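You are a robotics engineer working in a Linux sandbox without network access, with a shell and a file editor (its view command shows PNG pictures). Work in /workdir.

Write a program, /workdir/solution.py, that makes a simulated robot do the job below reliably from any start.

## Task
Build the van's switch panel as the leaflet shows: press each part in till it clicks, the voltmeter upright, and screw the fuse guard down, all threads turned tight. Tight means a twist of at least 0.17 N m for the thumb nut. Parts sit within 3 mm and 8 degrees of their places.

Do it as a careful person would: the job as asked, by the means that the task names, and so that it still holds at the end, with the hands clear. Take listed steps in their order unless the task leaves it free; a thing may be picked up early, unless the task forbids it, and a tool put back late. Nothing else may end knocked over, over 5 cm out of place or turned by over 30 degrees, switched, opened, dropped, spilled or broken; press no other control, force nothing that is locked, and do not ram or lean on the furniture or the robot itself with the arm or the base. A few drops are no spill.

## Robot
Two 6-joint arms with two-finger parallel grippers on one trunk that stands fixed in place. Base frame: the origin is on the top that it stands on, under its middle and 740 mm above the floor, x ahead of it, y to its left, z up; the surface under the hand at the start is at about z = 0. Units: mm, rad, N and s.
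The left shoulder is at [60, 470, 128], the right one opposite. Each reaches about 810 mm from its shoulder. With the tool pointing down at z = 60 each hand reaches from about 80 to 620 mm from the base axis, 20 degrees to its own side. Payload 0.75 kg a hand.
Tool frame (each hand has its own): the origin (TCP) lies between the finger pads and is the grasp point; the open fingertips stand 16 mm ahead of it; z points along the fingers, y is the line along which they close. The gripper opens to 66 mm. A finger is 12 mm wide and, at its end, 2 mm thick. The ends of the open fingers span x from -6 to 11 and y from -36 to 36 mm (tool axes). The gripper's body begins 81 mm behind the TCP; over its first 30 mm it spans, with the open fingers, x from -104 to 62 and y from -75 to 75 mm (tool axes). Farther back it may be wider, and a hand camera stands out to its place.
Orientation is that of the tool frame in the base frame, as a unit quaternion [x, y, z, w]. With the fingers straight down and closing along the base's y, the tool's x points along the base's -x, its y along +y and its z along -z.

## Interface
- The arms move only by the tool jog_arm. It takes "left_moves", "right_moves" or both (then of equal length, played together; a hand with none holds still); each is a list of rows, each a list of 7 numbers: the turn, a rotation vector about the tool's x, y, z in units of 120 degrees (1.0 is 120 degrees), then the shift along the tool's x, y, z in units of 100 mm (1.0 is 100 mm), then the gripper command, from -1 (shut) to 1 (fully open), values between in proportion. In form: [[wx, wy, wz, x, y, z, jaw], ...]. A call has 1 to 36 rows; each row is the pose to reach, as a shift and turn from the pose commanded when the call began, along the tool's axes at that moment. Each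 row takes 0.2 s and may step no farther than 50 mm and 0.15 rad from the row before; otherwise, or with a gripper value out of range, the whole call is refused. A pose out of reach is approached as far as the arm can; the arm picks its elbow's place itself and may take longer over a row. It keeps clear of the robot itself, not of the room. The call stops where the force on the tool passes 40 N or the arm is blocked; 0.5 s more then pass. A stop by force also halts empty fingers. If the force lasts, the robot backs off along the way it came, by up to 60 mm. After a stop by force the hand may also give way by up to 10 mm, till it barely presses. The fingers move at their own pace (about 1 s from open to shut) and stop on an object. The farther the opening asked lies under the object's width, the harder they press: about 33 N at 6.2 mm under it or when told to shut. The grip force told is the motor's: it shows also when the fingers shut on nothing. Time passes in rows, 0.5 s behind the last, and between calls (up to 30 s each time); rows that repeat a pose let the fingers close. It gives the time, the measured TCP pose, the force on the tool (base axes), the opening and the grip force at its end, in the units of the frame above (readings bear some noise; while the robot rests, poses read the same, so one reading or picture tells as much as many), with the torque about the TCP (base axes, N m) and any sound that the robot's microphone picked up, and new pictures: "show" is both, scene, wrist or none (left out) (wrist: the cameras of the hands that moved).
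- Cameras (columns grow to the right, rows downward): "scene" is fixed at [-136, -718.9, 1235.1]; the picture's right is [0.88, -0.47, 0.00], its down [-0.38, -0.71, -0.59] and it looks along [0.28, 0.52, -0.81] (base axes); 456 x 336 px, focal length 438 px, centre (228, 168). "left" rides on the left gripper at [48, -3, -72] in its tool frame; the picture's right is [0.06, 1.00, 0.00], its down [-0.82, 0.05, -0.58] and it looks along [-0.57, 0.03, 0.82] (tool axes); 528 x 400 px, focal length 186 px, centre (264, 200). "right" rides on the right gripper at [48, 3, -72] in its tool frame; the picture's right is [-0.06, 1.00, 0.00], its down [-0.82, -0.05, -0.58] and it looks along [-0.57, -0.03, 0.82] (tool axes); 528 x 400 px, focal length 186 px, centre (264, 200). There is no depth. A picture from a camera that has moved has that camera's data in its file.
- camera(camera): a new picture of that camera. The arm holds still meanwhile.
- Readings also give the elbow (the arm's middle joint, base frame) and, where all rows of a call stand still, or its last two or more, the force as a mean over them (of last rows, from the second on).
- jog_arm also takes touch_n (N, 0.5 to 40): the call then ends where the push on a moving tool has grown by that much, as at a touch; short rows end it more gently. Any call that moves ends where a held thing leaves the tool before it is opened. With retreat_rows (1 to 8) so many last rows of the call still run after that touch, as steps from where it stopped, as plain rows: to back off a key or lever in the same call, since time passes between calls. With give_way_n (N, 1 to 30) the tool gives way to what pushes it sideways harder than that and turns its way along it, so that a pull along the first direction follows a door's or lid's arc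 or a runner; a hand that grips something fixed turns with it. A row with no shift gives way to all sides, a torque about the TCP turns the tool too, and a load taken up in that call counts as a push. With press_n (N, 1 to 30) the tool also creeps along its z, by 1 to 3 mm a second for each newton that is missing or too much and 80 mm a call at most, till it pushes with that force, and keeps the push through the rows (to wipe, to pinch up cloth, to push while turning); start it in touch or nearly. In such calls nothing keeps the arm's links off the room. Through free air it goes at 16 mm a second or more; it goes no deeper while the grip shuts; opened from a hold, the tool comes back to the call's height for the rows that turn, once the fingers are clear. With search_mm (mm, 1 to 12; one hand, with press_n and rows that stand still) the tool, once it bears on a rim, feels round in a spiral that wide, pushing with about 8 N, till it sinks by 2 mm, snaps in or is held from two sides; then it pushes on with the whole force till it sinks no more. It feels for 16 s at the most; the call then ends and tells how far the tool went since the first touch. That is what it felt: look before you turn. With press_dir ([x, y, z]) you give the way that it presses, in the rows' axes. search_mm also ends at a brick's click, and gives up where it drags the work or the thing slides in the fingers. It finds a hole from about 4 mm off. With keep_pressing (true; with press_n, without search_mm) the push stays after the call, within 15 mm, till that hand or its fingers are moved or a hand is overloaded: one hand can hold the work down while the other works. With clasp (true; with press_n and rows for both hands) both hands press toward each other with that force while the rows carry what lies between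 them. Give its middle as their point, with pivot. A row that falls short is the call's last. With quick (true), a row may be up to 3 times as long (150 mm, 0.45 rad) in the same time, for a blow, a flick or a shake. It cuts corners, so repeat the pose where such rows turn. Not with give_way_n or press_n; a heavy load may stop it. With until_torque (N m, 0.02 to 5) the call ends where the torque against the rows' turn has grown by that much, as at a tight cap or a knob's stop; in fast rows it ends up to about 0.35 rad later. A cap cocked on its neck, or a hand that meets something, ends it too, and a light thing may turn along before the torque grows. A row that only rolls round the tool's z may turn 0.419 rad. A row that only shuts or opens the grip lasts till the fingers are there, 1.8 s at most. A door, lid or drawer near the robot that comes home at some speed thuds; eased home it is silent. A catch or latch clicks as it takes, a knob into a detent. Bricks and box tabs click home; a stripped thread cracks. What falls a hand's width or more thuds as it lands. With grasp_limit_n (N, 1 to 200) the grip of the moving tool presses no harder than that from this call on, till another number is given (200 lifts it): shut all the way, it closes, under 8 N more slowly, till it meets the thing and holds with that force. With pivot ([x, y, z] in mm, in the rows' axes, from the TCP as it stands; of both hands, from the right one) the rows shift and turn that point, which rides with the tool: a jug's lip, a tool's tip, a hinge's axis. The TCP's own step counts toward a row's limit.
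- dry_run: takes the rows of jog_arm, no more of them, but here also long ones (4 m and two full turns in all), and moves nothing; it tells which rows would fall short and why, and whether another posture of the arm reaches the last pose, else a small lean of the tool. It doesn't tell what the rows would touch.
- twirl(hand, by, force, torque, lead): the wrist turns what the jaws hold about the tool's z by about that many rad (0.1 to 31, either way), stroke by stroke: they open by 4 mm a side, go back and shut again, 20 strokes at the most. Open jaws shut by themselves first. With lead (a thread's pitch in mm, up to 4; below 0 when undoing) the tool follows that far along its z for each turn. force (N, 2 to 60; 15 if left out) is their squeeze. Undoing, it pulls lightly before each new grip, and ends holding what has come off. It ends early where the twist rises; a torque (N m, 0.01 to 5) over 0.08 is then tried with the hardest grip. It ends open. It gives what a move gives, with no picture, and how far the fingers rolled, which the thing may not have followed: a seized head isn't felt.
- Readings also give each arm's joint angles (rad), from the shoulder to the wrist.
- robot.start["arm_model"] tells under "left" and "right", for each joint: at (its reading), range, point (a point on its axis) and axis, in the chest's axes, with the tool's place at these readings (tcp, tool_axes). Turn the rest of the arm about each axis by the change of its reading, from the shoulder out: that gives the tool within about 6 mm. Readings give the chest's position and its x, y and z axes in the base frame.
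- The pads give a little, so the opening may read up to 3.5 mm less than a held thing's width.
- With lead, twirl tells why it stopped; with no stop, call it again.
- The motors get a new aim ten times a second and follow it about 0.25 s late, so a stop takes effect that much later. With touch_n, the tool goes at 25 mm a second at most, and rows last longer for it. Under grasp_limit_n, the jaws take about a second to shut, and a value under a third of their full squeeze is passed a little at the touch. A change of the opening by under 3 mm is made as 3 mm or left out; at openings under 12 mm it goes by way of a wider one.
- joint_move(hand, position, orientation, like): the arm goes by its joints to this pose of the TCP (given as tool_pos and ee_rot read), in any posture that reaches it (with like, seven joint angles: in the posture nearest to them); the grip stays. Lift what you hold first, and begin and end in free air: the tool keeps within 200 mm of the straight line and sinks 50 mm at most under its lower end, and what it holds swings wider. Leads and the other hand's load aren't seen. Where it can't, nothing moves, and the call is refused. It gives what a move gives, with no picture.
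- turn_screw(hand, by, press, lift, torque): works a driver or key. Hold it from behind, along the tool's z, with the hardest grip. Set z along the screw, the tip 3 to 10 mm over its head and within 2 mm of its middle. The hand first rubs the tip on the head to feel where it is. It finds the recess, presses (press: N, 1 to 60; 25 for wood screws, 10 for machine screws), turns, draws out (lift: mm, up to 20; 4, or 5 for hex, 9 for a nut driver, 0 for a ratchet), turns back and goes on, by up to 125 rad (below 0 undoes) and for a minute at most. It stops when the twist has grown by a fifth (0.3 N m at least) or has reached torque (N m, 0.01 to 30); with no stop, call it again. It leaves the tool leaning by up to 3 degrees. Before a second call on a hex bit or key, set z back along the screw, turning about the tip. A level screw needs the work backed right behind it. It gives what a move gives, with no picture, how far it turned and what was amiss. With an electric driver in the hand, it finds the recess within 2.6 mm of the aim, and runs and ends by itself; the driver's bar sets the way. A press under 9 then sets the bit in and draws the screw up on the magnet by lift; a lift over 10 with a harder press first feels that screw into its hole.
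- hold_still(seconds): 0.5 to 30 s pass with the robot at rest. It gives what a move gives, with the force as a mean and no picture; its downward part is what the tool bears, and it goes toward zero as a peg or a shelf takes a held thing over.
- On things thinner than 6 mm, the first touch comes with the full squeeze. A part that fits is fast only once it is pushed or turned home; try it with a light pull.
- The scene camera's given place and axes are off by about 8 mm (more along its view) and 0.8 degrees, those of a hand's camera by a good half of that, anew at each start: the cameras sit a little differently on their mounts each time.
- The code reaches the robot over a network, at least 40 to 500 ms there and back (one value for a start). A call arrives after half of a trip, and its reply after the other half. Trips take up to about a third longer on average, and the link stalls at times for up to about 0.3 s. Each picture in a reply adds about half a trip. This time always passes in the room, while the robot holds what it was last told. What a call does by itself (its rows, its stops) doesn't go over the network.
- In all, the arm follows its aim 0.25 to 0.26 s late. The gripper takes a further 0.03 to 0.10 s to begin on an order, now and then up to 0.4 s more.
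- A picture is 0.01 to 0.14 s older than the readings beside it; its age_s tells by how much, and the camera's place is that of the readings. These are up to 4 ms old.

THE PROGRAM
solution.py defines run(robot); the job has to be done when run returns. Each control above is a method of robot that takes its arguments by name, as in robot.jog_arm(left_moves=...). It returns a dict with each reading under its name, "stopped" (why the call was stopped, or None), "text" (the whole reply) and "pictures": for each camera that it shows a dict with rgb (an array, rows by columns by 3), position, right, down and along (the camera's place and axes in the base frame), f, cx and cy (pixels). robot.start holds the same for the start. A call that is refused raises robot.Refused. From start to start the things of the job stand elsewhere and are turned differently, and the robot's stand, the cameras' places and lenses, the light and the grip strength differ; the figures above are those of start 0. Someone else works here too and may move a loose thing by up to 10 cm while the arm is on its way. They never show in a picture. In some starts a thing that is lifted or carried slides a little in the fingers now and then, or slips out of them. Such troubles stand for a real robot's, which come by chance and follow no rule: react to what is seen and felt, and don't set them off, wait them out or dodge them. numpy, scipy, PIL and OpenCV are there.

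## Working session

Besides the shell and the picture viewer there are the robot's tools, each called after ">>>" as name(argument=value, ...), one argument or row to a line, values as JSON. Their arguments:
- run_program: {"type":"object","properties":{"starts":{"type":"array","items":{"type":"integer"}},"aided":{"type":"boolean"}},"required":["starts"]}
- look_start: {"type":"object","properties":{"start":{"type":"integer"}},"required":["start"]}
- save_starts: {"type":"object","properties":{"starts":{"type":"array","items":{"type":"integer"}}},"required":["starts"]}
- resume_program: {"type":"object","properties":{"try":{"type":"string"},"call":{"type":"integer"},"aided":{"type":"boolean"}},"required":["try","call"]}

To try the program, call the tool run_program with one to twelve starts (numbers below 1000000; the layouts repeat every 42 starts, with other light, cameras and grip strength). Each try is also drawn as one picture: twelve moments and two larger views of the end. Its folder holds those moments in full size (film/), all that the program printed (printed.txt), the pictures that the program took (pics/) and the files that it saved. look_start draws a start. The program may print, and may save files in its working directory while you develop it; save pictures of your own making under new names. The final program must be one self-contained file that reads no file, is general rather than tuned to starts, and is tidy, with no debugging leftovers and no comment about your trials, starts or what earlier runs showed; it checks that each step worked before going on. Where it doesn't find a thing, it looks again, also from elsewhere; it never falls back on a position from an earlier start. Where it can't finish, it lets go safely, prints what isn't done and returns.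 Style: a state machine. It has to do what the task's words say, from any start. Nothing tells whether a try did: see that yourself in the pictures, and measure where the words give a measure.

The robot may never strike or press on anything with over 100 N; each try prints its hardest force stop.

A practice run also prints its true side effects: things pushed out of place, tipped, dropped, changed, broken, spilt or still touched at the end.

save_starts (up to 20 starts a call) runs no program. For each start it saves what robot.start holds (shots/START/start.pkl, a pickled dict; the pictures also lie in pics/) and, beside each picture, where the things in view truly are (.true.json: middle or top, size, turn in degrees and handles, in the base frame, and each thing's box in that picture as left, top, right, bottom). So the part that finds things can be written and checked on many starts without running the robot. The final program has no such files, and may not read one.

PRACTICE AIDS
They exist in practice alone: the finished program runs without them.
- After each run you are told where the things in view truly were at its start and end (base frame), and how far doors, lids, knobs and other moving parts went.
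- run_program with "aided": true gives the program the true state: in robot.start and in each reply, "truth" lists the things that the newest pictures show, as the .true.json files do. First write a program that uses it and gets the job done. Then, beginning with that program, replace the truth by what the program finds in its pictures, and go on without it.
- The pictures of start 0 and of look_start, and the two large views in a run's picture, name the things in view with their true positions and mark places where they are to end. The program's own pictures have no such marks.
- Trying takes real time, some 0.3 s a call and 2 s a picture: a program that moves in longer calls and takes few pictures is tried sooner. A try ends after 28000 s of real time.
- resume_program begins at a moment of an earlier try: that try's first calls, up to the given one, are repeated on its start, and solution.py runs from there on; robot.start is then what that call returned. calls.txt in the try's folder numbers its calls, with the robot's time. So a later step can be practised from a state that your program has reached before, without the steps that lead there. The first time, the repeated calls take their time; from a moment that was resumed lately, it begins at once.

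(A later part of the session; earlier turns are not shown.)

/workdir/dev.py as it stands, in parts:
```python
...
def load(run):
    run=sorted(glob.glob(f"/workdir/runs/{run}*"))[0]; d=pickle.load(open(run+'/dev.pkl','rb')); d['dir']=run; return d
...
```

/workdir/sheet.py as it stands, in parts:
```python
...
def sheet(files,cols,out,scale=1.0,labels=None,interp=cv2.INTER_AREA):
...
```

```bash
cd /workdir && cat runs/048_start1000/printed.txt | head -80; sed -n 700,900p runs/048_start1000/calls.txt | cut -c1-160 | head -210
```

```text
The panel is built.
700 1648.3 s jog_arm
701 1649.3 s joint_move
702 1651.6 s jog_arm
703 1657.5 s jog_arm
704 1664.0 s jog_arm
705 1672.2 s jog_arm
706 1673.4 s jog_arm
707 1684.8 s jog_arm
708 1693.1 s jog_arm
709 1698.7 s jog_arm
710 1699.0 s camera
711 1700.3 s jog_arm
712 1701.5 s jog_arm
713 1702.7 s jog_arm
714 1703.9 s jog_arm
715 1705.1 s jog_arm
716 1707.0 s jog_arm
717 1708.2 s jog_arm
718 1709.8 s jog_arm
719 1711.0 s jog_arm
720 1713.2 s jog_arm
721 1713.4 s camera
722 1727.9 s jog_arm
723 1728.1 s camera
724 1730.4 s jog_arm
725 1731.4 s jog_arm
726 1732.7 s jog_arm
727 1734.9 s jog_arm
728 1736.0 s joint_move
729 1738.0 s jog_arm
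730 1743.5 s jog_arm
731 1749.1 s jog_arm
732 1757.4 s jog_arm
733 1760.4 s jog_arm
734 1763.1 s jog_arm
735 1766.7 s jog_arm
736 1766.9 s camera
737 1768.3 s jog_arm
738 1769.5 s jog_arm
739 1770.6 s jog_arm
740 1771.9 s jog_arm
741 1773.0 s jog_arm
742 1775.0 s jog_arm
743 1777.0 s jog_arm
744 1778.1 s jog_arm
745 1780.1 s jog_arm
746 1780.4 s camera
747 1788.8 s jog_arm
748 1792.2 s jog_arm
749 1793.8 s jog_arm
750 1794.1 s camera
751 1795.5 s jog_arm
752 1796.7 s jog_arm
753 1797.9 s jog_arm
754 1799.0 s jog_arm
755 1800.2 s jog_arm
756 1801.6 s jog_arm
757 1802.8 s jog_arm
758 1804.0 s jog_arm
759 1805.4 s jog_arm
760 1807.8 s jog_arm
761 1808.8 s jog_arm
762 1810.1 s jog_arm
763 1812.4 s jog_arm
764 1813.4 s joint_move
765 1813.7 s camera
766 1819.5 s jog_arm
767 1820.7 s jog_arm
768 1822.3 s jog_arm
769 1823.5 s jog_arm
770 1824.7 s jog_arm
771 1825.8 s jog_arm
772 1827.0 s jog_arm
773 1828.1 s jog_arm
774 1829.3 s jog_arm
775 1830.5 s jog_arm
776 1831.7 s jog_arm
777 1832.8 s jog_arm
778 1834.1 s jog_arm
779 1835.2 s jog_arm
780 1836.2 s jog_arm
781 1838.4 s jog_arm
782 1839.4 s joint_move
783 1847.8 s jog_arm
784 1849.8 s jog_arm
785 1851.6 s jog_arm
786 1856.8 s jog_arm
787 1863.9 s jog_arm
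788 1871.9 s jog_arm
789 1874.1 s jog_arm
790 1879.5 s jog_arm
791 1879.8 s camera
792 1881.2 s jog_arm
793 1882.4 s jog_arm
794 1883.6 s jog_arm
795 1884.8 s jog_arm
796 1885.9 s jog_arm
797 1887.9 s jog_arm
798 1889.0 s jog_arm
799 1891.0 s jog_arm
800 1892.7 s jog_arm
801 1894.8 s jog_arm
802 1895.1 s camera
803 1901.8 s jog_arm
804 1903.4 s jog_arm
805 1903.7 s camera
806 1905.1 s jog_arm
807 1906.6 s jog_arm
808 1907.8 s jog_arm
809 1909.2 s jog_arm
810 1910.5 s jog_arm
811 1929.3 s jog_arm
812 1929.6 s camera
813 1930.8 s jog_arm
814 1932.2 s jog_arm
815 1934.4 s jog_arm
816 1935.4 s joint_move
817 1940.4 s jog_arm
818 1941.6 s jog_arm
819 1943.4 s jog_arm
820 1944.8 s jog_arm
821 1946.2 s jog_arm
822 1947.6 s jog_arm
823 1948.9 s jog_arm
824 1950.3 s jog_arm
825 1951.7 s jog_arm
826 1952.8 s jog_arm
827 1954.2 s jog_arm
828 1955.6 s jog_arm
829 1956.6 s jog_arm
830 1958.8 s jog_arm
831 1959.7 s joint_move
832 1962.1 s jog_arm
833 1967.7 s jog_arm
834 1972.0 s jog_arm
835 1979.2 s jog_arm
836 1985.5 s jog_arm
837 1989.9 s jog_arm
838 1990.2 s camera
839 1991.6 s jog_arm
840 1992.8 s jog_arm
841 1994.0 s jog_arm
842 1995.1 s jog_arm
843 1997.1 s jog_arm
844 1998.2 s jog_arm
845 1999.5 s jog_arm
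846 2001.8 s jog_arm
847 2003.0 s jog_arm
848 2004.9 s jog_arm
849 2005.2 s camera
850 2017.5 s jog_arm
851 2018.7 s jog_arm
852 2018.9 s camera
853 2021.1 s jog_arm
854 2022.1 s jog_arm
855 2023.5 s jog_arm
856 2025.7 s jog_arm
857 2026.7 s joint_move
858 2028.7 s jog_arm
859 2032.8 s jog_arm
860 2038.0 s jog_arm
861 2046.3 s jog_arm
862 2049.3 s jog_arm
863 2056.0 s jog_arm
864 2057.6 s jog_arm
865 2063.6 s jog_arm
866 2063.8 s camera
867 2065.2 s jog_arm
868 2066.3 s jog_arm
869 2067.5 s jog_arm
870 2069.5 s jog_arm
871 2070.6 s jog_arm
872 2071.8 s jog_arm
873 2073.8 s jog_arm
874 2074.9 s jog_arm
875 2076.9 s jog_arm
876 2077.2 s camera
877 2085.2 s jog_arm
878 2086.8 s jog_arm
879 2087.1 s camera
880 2088.5 s jog_arm
881 2089.7 s jog_arm
882 2090.9 s jog_arm
883 2092.0 s jog_arm
884 2093.2 s jog_arm
885 2094.5 s jog_arm
886 2095.7 s jog_arm
887 2096.8 s jog_arm
888 2098.2 s jog_arm
889 2099.4 s jog_arm
890 2107.4 s jog_arm
891 2109.9 s jog_arm
892 2111.3 s jog_arm
893 2112.3 s jog_arm
894 2113.6 s jog_arm
895 2115.8 s jog_arm
896 2116.8 s joint_move
897 2118.1 s jog_arm
898 2126.2 s jog_arm
899 2134.2 s jog_arm
900 2135.7 s jog_arm
```

```bash
cd /workdir && ls runs/048_start1000 runs/048_start1000/film; ls runs/048_start1000/pics | sort -n | tail -60 | grep png | tr '\n' ' '; cat runs/048_start1000/pics/944_left.json; cat sheet.py
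```

```text
runs/048_start1000:
calls.txt
film
film.png
pics
printed.txt
solution.py

runs/048_start1000/film:
00_0s.png
01_58s.png
02_118s.png
03_223s.png
04_371s.png
05_591s.png
06_860s.png
07_1066s.png
08_1317s.png
09_1705s.png
10_2097s.png
11_2556s.png
795_left.png 798_left.png 808_left.png 812_left.png 828_left.png 849_right.png 850_right.png 851_right.png 854_right.png 866_right.png 869_right.png 876_right.png 897_right.png 898_right.png 899_right.png 902_right.png 914_right.png 917_right.png 924_right.png 925_right.png 927_right.png 931_left.png 941_left.png 944_left.png 1044_right.png 1045_right.png 1046_right.png 1050_right.png 1063_right.png 1067_right.png {"position": [300.6, 66.5, 179.8], "right": [-0.9743, -0.2238, -0.0253], "down": [-0.2015, 0.8153, 0.5428], "along": [-0.1008, 0.534, -0.8395], "f": 186.3, "cx": 264.0, "cy": 200.0, "age_s": 0.128}import cv2,sys,numpy as np
def sheet(files,cols,out,scale=1.0,labels=None,interp=cv2.INTER_AREA):
    ims=[]
    for i,f in enumerate(files):
        im=cv2.imread(f) if isinstance(f,str) else f.copy()
        if scale!=1: im=cv2.resize(im,None,fx=scale,fy=scale,interpolation=interp if scale<1 else cv2.INTER_CUBIC)
        lab=labels[i] if labels else (f[-28:] if isinstance(f,str) else str(i))
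        cv2.putText(im,str(lab),(3,14),cv2.FONT_HERSHEY_SIMPLEX,0.45,(0,0,0),3);cv2.putText(im,str(lab),(3,14),cv2.FONT_HERSHEY_SIMPLEX,0.45,(0,255,255),1)
        ims.append(im)
    h=max(i.shape[0] for i in ims);w=max(i.shape[1] for i in ims)
    rows=(len(ims)+cols-1)//cols
    S=np.zeros((rows*h,cols*w,3),np.uint8)
    for i,im in enumerate(ims): S[i//cols*h:i//cols*h+im.shape[0],i%cols*w:i%cols*w+im.shape[1]]=im
    cv2.imwrite(out,S)
if __name__=='__main__':
    sheet(sys.argv[4:],int(sys.argv[1]),sys.argv[3],float(sys.argv[2]))
```

```bash
cd /workdir && python3 - <<'E'
import glob,os,json,cv2,numpy as np
from sheet import sheet
r='runs/048_start1000'
P=sorted(glob.glob(r+'/pics/*.png'),key=lambda f:int(os.path.basename(f).split('_')[0]))
P=[p for p in P if int(os.path.basename(p).split('_')[0])>=795]
sheet(P,6,'view/a.png',0.55,[os.path.basename(p) for p in P])
E
```

```text
(no output)
```

View /workdir/view/a.png

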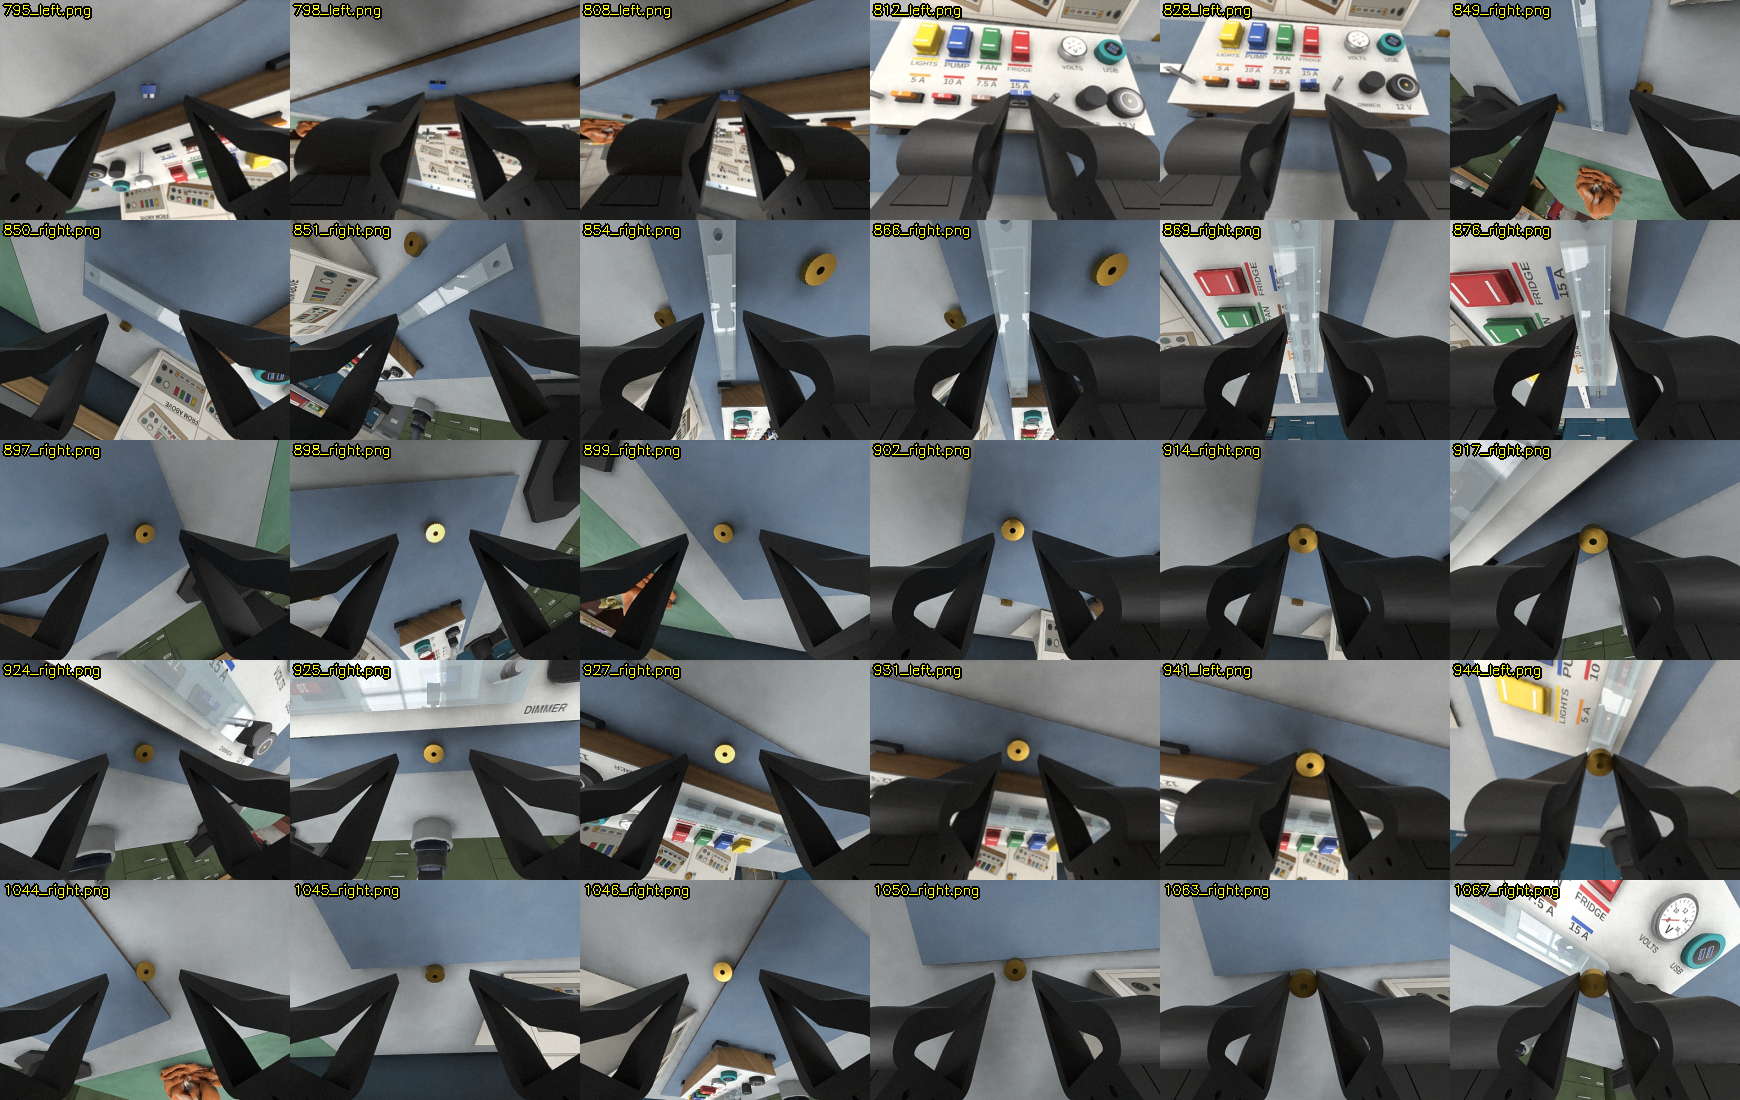

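```bash
cd /workdir && cat runs/048_start1000/pics/828_left.json; echo; cat runs/048_start1000/pics/812_left.json; echo; cat runs/048_start1000/pics/1067_right.json; echo; python3 - <<'E'
import glob,os,json,cv2,numpy as np
from sheet import sheet
ref=json.load(open('runs/048_start1000/pics/828_left.json'))
ims=[];names=[]
for r in sorted(glob.glob('runs/048_*')):
    P=sorted(glob.glob(r+'/pics/*.json'),key=lambda f:int(os.path.basename(f).split('_')[0])); J=[json.load(open(f)) for f in P]
    ok=[i for i,j in enumerate(J) if np.linalg.norm(np.array(j['position'])[:2]-ref['position'][:2])<110 and abs(j['position'][2]-ref['position'][2])<25 and np.dot(j['right'],ref['right'])>.9 and np.dot(j['along'],ref['along'])>.9]
    print(r,[os.path.basename(P[i])[:-5] for i in ok[-4:]])
    i=ok[-1]; im=cv2.imread(P[i][:-4]+'png')[20:240,0:500]
    ims.append(cv2.resize(im,None,fx=1.6,fy=1.6,interpolation=cv2.INTER_CUBIC)); names.append(r[9:]+' '+os.path.basename(P[i])[:-5])
sheet(ims,2,'view/a.png',1,names)
E
```

```text
{"position": [215.2, -36.2, 175.0], "right": [-0.0346, -0.9991, 0.026], "down": [-0.9509, 0.0249, -0.3084], "along": [0.3075, -0.0354, -0.9509], "f": 186.3, "cx": 264.0, "cy": 200.0, "age_s": 0.107}
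{"position": [241.6, -35.6, 164.2], "right": [-0.0376, -0.9985, 0.0399], "down": [-0.9528, 0.0238, -0.3029], "along": [0.3014, -0.0494, -0.9523], "f": 186.3, "cx": 264.0, "cy": 200.0, "age_s": 0.133}
{"position": [334.4, -34.2, 176.0], "right": [0.5737, -0.8185, 0.031], "down": [-0.6822, -0.4567, 0.5711], "along": [-0.4532, -0.3487, -0.8204], "f": 186.3, "cx": 264.0, "cy": 200.0, "age_s": 0.128}
runs/048_start1000 ['731_left', '742_left', '812_left', '828_left']
runs/048_start1001 ['812_left', '824_left', '888_left', '896_left']
runs/048_start1002 ['665_left', '676_left', '712_left', '726_left']
runs/048_start1003 ['883_left', '896_left', '1038_left', '1049_left']
runs/048_start1004 ['747_left', '757_left', '793_left', '803_left']
runs/048_start1005 ['715_left', '727_left', '818_right', '831_right']
runs/048_start1006 ['793_left', '806_left', '872_left', '883_left']
runs/048_start1007 ['793_left', '806_left', '843_left', '856_left']
runs/048_start1008 ['708_left', '723_left', '855_left', '865_left']
runs/048_start1009 ['772_left', '785_left', '859_left', '874_left']
```

View /workdir/view/a.png

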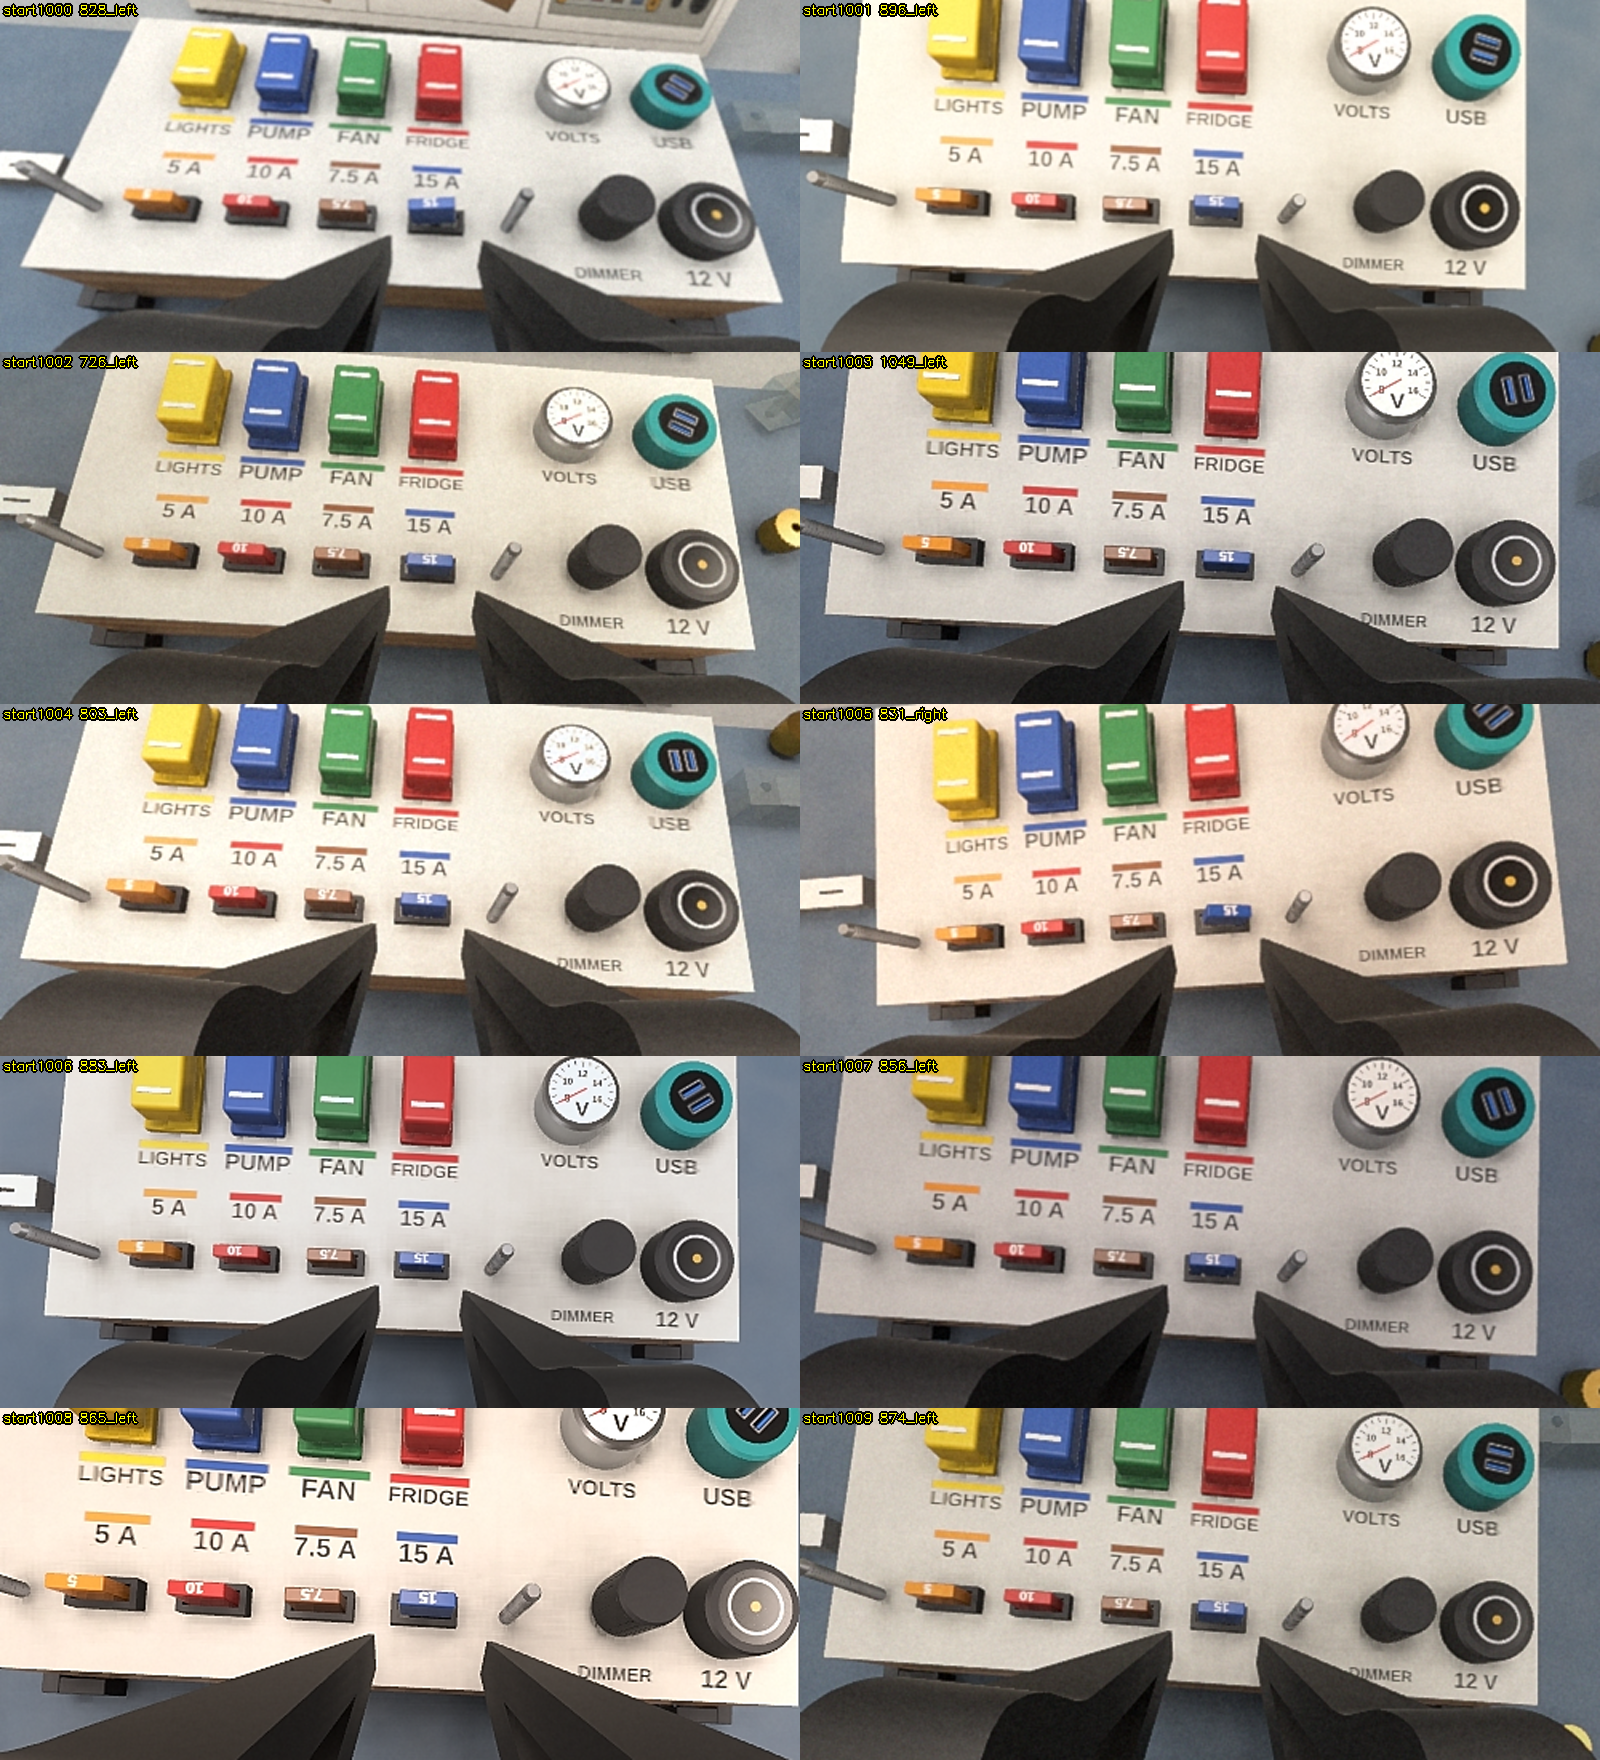

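```bash
cd /workdir && cat runs/048_start1006/printed.txt; tail -32 runs/048_start1006/calls.txt; ls runs/048_start1006/pics | sort -n | grep png | tail -6; ls /workdir/*.py | tr '\n' ' '
```

```text
voltmeter: it does not lie as it did
The panel is built.
1121 2492.4 s jog_arm
1122 2493.2 s jog_arm
1123 2494.3 s jog_arm
1124 2497.7 s jog_arm
1125 2498.7 s jog_arm
1126 2499.7 s jog_arm
1127 2500.7 s jog_arm
1128 2501.6 s jog_arm
1129 2503.4 s jog_arm
1130 2504.4 s jog_arm
1131 2510.7 s jog_arm
1132 2511.5 s jog_arm
1133 2512.6 s jog_arm
1134 2516.0 s jog_arm
1135 2516.9 s jog_arm
1136 2517.9 s jog_arm
1137 2518.9 s jog_arm
1138 2519.9 s jog_arm
1139 2520.9 s jog_arm
1140 2522.6 s jog_arm
1141 2523.6 s jog_arm
1142 2524.4 s jog_arm
1143 2525.2 s jog_arm
1144 2525.9 s jog_arm
1145 2526.7 s jog_arm
1146 2527.5 s jog_arm
1147 2528.3 s jog_arm
1148 2529.5 s jog_arm
1149 2531.5 s jog_arm
1150 2532.3 s joint_move
1151 2540.1 s jog_arm
1152 2543.1 s jog_arm
1099_right.png
1100_right.png
1101_right.png
1104_right.png
1116_right.png
1120_right.png
```

```bash
cd /workdir && sed -n 1,60p solution.py && tail -130 solution.py
```

```text
"""Builds the van's switch panel with two arms and their hand cameras.

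All places are in the bench frame: its origin lies on the bench under the middle of the
console, x points away from the robot, y to its left, z up. Each arm learns where it stands in
that frame, and how far its joints and its camera are off, by looking at the console.
Lengths are in mm, angles in rad unless a name or a call says degrees.
"""
import copy
import itertools
from collections import Counter
from dataclasses import dataclass, field, replace
from functools import cache, cached_property

import cv2
import numpy as np
from scipy.linalg import block_diag
from scipy.ndimage import gaussian_filter1d
from scipy.optimize import least_squares
from scipy.spatial import ConvexHull
from scipy.spatial.transform import Rotation


class Setback(Exception):
    """A step did not work out; the state machine decides what to do next."""


# ----------------------------------------------------------------------------------------------
# Poses, as 4 x 4 matrices
# ----------------------------------------------------------------------------------------------

def pose(axes=np.eye(3), place=(0, 0, 0)):
    result = np.eye(4)
    result[:3, :3] = axes
    result[:3, 3] = place
    return result


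def shift(x, y, z):
    return pose(place=(x, y, z))


def spin(vector):
    return cv2.Rodrigues(np.array(vector, float))[0]


def spin_vector(axes):
    return Rotation.from_matrix(axes[:3, :3]).as_rotvec()


def turn(axis, angle):
    """The pose that is turned by an angle about the coordinate axis 0, 1 or 2."""
    result = np.eye(4)
    i, j = (axis + 1) % 3, (axis + 2) % 3
    result[i, i] = result[j, j] = np.cos(angle)
    result[j, i] = np.sin(angle)
    result[i, j] = -result[j, i]
    return result


def turn_deg(axis, degrees):
        return self.done

    def press(self):
        """Pushes the part home with the fingertips, ever harder until it clicks.

        On a fuse the fingertips stand apart, so that they right it where it leans along its slot.
        One that did not go in at first has caught on its holder's rim, and is rocked off it.
        """
        part = self.part
        self.fastenings += 1
        top, opening = shift(0, 0, part.half[2]), 9 if part.kind == "fuse" else 0
        home = self.fingertips_on_top(opening)
        arm, leaning_by = self.arm, (part.place @ top - part.seat @ top)[:2, 3]
        height = max(carry(part.place, part.hull)[:, 2].max() - (part.seat @ top)[2, 3], part.leeway) + 3
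        arm.open_to(opening)
        self.move_to(shift(*leaning_by, height + 14) @ home)
        arm.set_jaw(opening)
        arm.glide(shift(*leaning_by, height) @ home, 5)
        arm.settle(shift(*leaning_by, height) @ home)
        force, correction = 0.0, np.zeros(2)
        while force < 45 and arm.force[2] < 26 + 4 * min(self.fastenings, 2) and height > -2:
            aside = leaning_by * max(1 - force / 12, 0)
            target = shift(*aside + correction, max(height - 2, 0)) @ home
            if part.kind == "fuse" and self.fastenings > 1 and 1.5 < height < 4.5 and 8 <= force <= 16:
                arm.push([target] * 6, arm.tips, force, np.repeat((1, -1), 3) * (3 + force / 2))
            arm.push([target] * 2, arm.tips, (max(force - 2, 0), force))
            reached = (arm.tool - home)[:3, 3]
            drift, sunk, height = reached[:2] - aside, height - reached[2], reached[2]
            if "snap" in self.sounds and height < 1.5 and sunk < 0.5 or length(drift) > 7:
                break
            correction = np.clip(correction - 0.7 * (drift - np.clip(drift, -1, 1)), -2.5, 2.5)
            if sunk < 1:
                force += 4 if arm.force[2] < 24 else 2
        arm.relax()
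        arm.withdraw((0, 0, APPROACH))
        clicked, stays_flush = "snap" in self.sounds and abs(height) < 2.5, self.fastenings > 2 and abs(height) < 1.3
        if not (clicked or stays_flush):
            raise Setback("it did not click home")
        return self.done

    def screw(self):
        """Sets the nut on its stud, gives it most of a turn, and tries whether the thread holds it."""
        arm, height = self.arm, self.land()
        arm.push([self.at_goal(height - 0.5 - angle / (2 * np.pi), angle) for angle in np.linspace(0, STROKE, 45)],
                 self.goal[:3, 3], 3)
        height = (self.held_place() - self.goal)[2, 3]
        if arm.comes_free():
            raise Setback("the thread has not taken it")
        self.let_go()
        self.part.place = shift(0, 0, height) @ self.goal
        return self.tighten

    def regrip(self, tool):
        """Lets go of the nut, rolls the hand back and takes the nut anew."""
        arm = self.arm
        arm.relax()
        arm.set_jaw(NUT_OPENING)
        arm.roll(-arm.spare_roll(arm.tool))
        arm.glide(tool, 6)
        arm.settle(tool)
        arm.grip()
        if abs(arm.opening - 2 * self.part.half[0]) > 4:
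            raise Setback("the fingers did not close on it")

    def tighten(self):
        """Runs the nut down its stud stroke by stroke, and twists it tight once it has seated."""
        part = self.part
        self.fastenings += 1
        spot = shift(*part.place[:2, 3], part.seat[2, 3] + FINGERTIP - 1)
        tool = self.handiest([spot @ turn_deg(2, yaw) @ DOWN for yaw in range(0, 360, 45)], NUT_OPENING)
        arm, tool = self.arm, tool @ turn(2, -self.arm.spare_roll(tool))
        arm.set_jaw(NUT_OPENING)
        self.move_to(shift(0, 0, APPROACH) @ tool)
        twist, wanted = 0.0, AMPLY_TIGHT
        for _ in range(STROKES):
            self.regrip(tool)
            if twist < SNUG:
                arm.roll(STROKE, 0.2, until_torque=0.12)
                twist = SNUG if arm.reply["stopped"] else arm.twist
            elif (twist := arm.wrench(wanted)) >= wanted:
                arm.set_jaw(NUT_OPENING)
                arm.withdraw((0, 0, APPROACH))
                return self.done
            elif twist > SNUG:
                wanted = max(wanted - 0.02, TIGHT)
        raise Setback("it has not come tight")

    def done(self):
        self.part.done, self.part.place = True, self.part.seat
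        self.fastenings = 0
        self.sounds.clear()
        return self.choose

    # -- trouble and the end

    def recover(self):
        """Gets the hand clear, with the part if it still holds it and its seat does not."""
        part, arm = self.part, self.arm
        if self.bench is None:
            return self.calibrate if self.setbacks[None] < 3 else self.report
        arm.relax()
        arm.pause(1.5)
        if self.grasp is not None:
            held = replace(part, place=self.held_place())
            if not self.holding():
                part.place, part.tumbled = held.place if held.started else settled(part, held.place), True
                self.hold(None)
            elif held.sunk or held.started and not arm.comes_free():
                self.let_go()
        if not self.holding() and arm.jaw == -1 and arm.opening > 3:
            arm.set_jaw(arm.opening + FINGER_ROOM)
        if arm.lowest(arm.joints) < FACE + 30:
            arm.withdraw((0, 0, LIFT) if self.holding() else -APPROACH * arm.tool[:3, 2])
        else:
            arm.reset_aim()
        return self.decide if self.holding() else self.choose

    def finish(self):
        for arm in self.arms:
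            self.park(arm)
        return self.report

    def report(self):
        left = [part.name for part in (self.bench.parts if self.bench else kit()) if not part.done]
        print("Not done: " + ", ".join(left) if left else "The panel is built.")


def run(robot):
    job = Job(robot)
    job.run(job.calibrate)
```

```bash
cd /workdir && cat endtruth.py; cat runs/048_start1006/pics/1120_right.json; echo; python3 - <<'E'
from sheet import sheet
r='runs/048_start1006/'
sheet([r+'pics/1116_right.png',r+'pics/1120_right.png'],2,'view/a.png',1.5)
E
```

```text
"""aided runs: last truth of every seat"""
import sys,glob,pickle,numpy as np
from core import kit
import dev
for f in sorted(glob.glob(f'runs/{sys.argv[1]}*/dev.pkl')):
    d=pickle.load(open(f,'rb')); out=[]
    O=[np.array([*t['centre'][:2],0]) for v in d['views'] for t in v['truth'] or [] if t['name']=='switch console'][-1]
    for p in kit():
        nm=dev.NAMES.get(p.kind,dev.NAMES.get(p.name))
        c=[(np.array(t['centre'])-O-p.seat[:3,3],t) for v in d['views'] for t in v['truth'] or [] if t['name']==nm and np.linalg.norm((t['centre']-O-p.seat[:3,3])[:2])<8]
        out.append('-' if not c else f"{c[-1][0][2]:+.0f}/{c[-1][1]['tilt']}")
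    print(f[5:-8],O[:2],' '.join(out))
{"position": [329.5, -30.2, 173.8], "right": [0.5674, -0.8233, -0.0106], "down": [-0.6809, -0.4764, 0.5562], "along": [-0.463, -0.3084, -0.8309], "f": 186.3, "cx": 264.0, "cy": 200.0, "age_s": 0.039}
```

View /workdir/view/a.png

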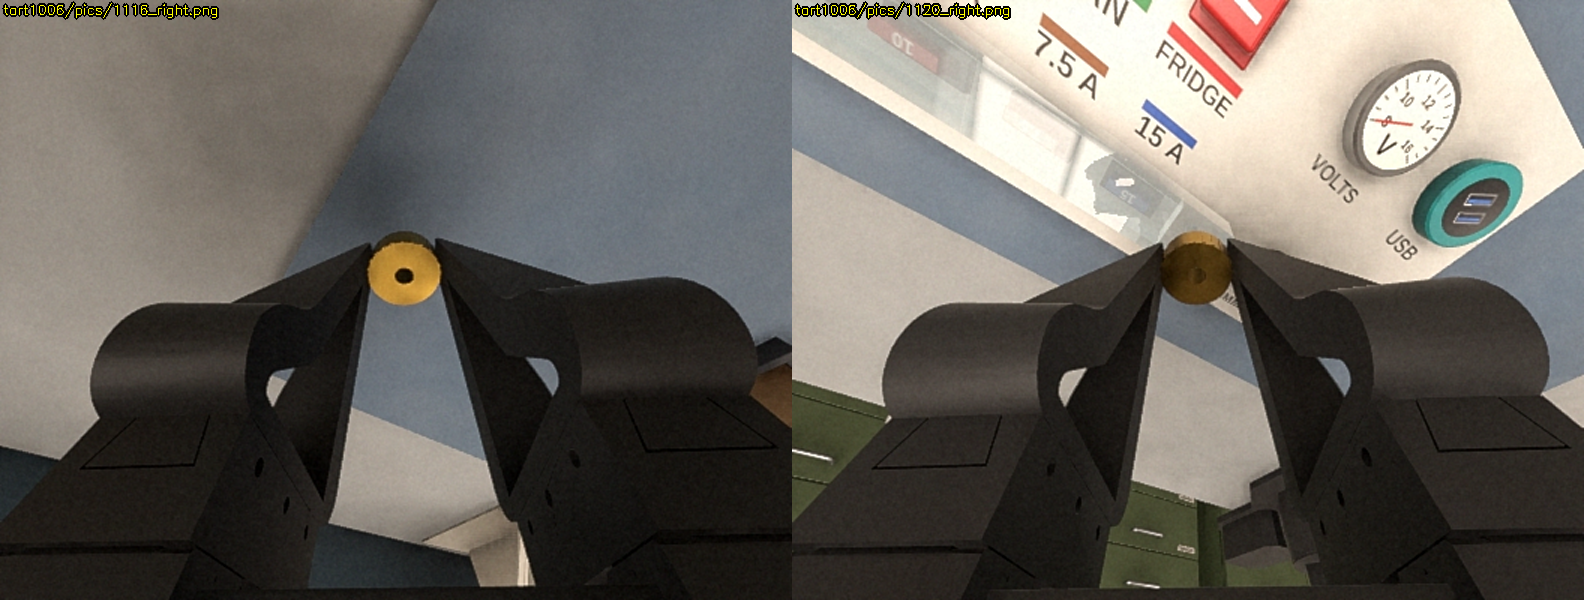

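```bash
cd /workdir && cat > solution.py <<'E'
def run(robot):
    for cam in ("right", "scene"):
        r = robot.camera(camera=cam)
        for t in r.get("truth") or []:
            print(cam, t["name"], t.get("centre"), t.get("tilt"), t.get("turn"))
E
```

```text
(no output)
```

>>> resume_program(
  try="048_start1006",
  call=1149,
  aided=true,
)

```text
start 1006: the program ran to its end; ended at 2532 s after 2 calls; force stops 0; side effects: none; picture: runs/049_start1006/film.png
truly, at the start (base frame, mm): fuse guard middle [474.0, -369.0, 18.0], turned -35.0 degrees; rocker module middle [255.0, 253.0, 26.0], turned -86.0 degrees; rocker module middle [383.0, 280.0, 21.0], turned 48.0 degrees; rocker module middle [179.0, -15.0, 18.0], turned -164.0 degrees; rocker module middle [393.0, 347.0, 21.0], turned -65.0 degrees; charging module middle [203.0, -165.0, 26.0], turned -107.0 degrees; outlet module middle [212.0, -253.0, 26.0], turned -144.0 degrees; dimmer knob middle [261.0, -329.0, 17.0], turned -61.0 degrees; thumb nut middle [273.0, -389.0, 16.0], turned -86.0 degrees; thumb nut middle [333.0, -415.0, 16.0], turned -156.0 degrees; orange t-shirt middle [399.0, -757.0, 32.0], its own corners (two of the hem, then the upper outer ends) [[337.0, -761.0, 2.0], [390.0, -755.0, 1.0], [432.0, -858.0, 1.0], [348.0, -682.0, 1.0]], the middle of its top edge [481.0, -766.0, 3.0], 18% lying open; switch panel leaflet middle [604.0, 101.0, 133.0], turned -88.0 degrees
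truly, at the end (base frame, mm): fuse guard middle [293.0, 30.0, 62.0], turned -90.0 degrees; rocker module middle [373.0, 49.0, 48.0], turned 90.0 degrees; rocker module middle [373.0, 10.0, 48.0], turned 90.0 degrees; rocker module middle [373.0, -29.0, 48.0], turned 90.0 degrees; blade fuse middle [293.0, 88.0, 56.0], turned 90.0 degrees; blade fuse middle [293.0, 49.0, 56.0], turned 90.0 degrees; blade fuse middle [293.0, 10.0, 56.0], turned 90.0 degrees; blade fuse middle [293.0, -29.0, 56.0], turned 90.0 degrees; voltmeter middle [373.0, -98.0, 46.0], turned -90.0 degrees; charging module middle [373.0, -150.0, 46.0], turned 124.0 degrees; outlet module middle [299.0, -150.0, 46.0], turned -92.0 degrees; dimmer knob middle [299.0, -105.0, 64.0], turned 136.0 degrees; thumb nut middle [293.0, 120.0, 77.0], turned -2.0 degrees; thumb nut middle [293.0, -61.0, 77.0], turned 13.0 degrees; switch console middle [339.0, -20.0, 45.0], turned -90.0 degrees; switch kit board middle [330.0, -20.0, 11.0], turned -90.0 degrees
right fuse guard [293.0, 30.0, 62.0] 0 None
right rocker module [373.0, 88.0, 48.0] 0 None
right rocker module [373.0, 49.0, 48.0] 0 None
right rocker module [373.0, 10.0, 48.0] 0 None
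right rocker module [373.0, -29.0, 48.0] 0 None
right blade fuse [293.0, 88.0, 56.0] 0 None
right blade fuse [293.0, 49.0, 56.0] 0 None
right blade fuse [293.0, 10.0, 56.0] 0 None
right blade fuse [293.0, -29.0, 56.0] 0 None
right voltmeter [373.0, -98.0, 46.0] 0 None
right charging module [373.0, -150.0, 46.0] 0 None
right outlet module [299.0, -150.0, 46.0] 0 None
right dimmer knob [299.0, -105.0, 64.0] 0 None
right thumb nut [293.0, 120.0, 77.0] 0 None
right thumb nut [293.0, -61.0, 77.0] 0 None
right switch console [339.0, -20.0, 45.0] 0 None
scene fuse guard [293.0, 30.0, 62.0] 0 None
scene rocker module [373.0, 49.0, 48.0] 0 None
scene rocker module [373.0, 10.0, 48.0] 0 None
scene rocker module [373.0, -29.0, 48.0] 0 None
scene blade fuse [293.0, 88.0, 56.0] 0 None
scene blade fuse [293.0, 49.0, 56.0] 0 None
scene blade fuse [293.0, 10.0, 56.0] 0 None
scene blade fuse [293.0, -29.0, 56.0] 0 None
scene voltmeter [373.0, -98.0, 46.0] 0 None
scene charging module [373.0, -150.0, 46.0] 0 None
scene outlet module [299.0, -150.0, 46.0] 0 None
scene dimmer knob [299.0, -105.0, 64.0] 0 None
scene thumb nut [293.0, 120.0, 77.0] 0 None
scene thumb nut [293.0, -61.0, 77.0] 0 None
scene switch console [339.0, -20.0, 45.0] 0 None
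scene switch kit board [330.0, -20.0, 11.0] 0 None
```

```bash
cd /workdir && cp final_v11.py solution.py && md5sum solution.py final_v11.py runs/048_start1006/solution.py && ls runs | tail -3
```

```text
26a72fc85930633571c479de80d02145  solution.py
26a72fc85930633571c479de80d02145  final_v11.py
26a72fc85930633571c479de80d02145  runs/048_start1006/solution.py
048_start1008
048_start1009
049_start1006
```

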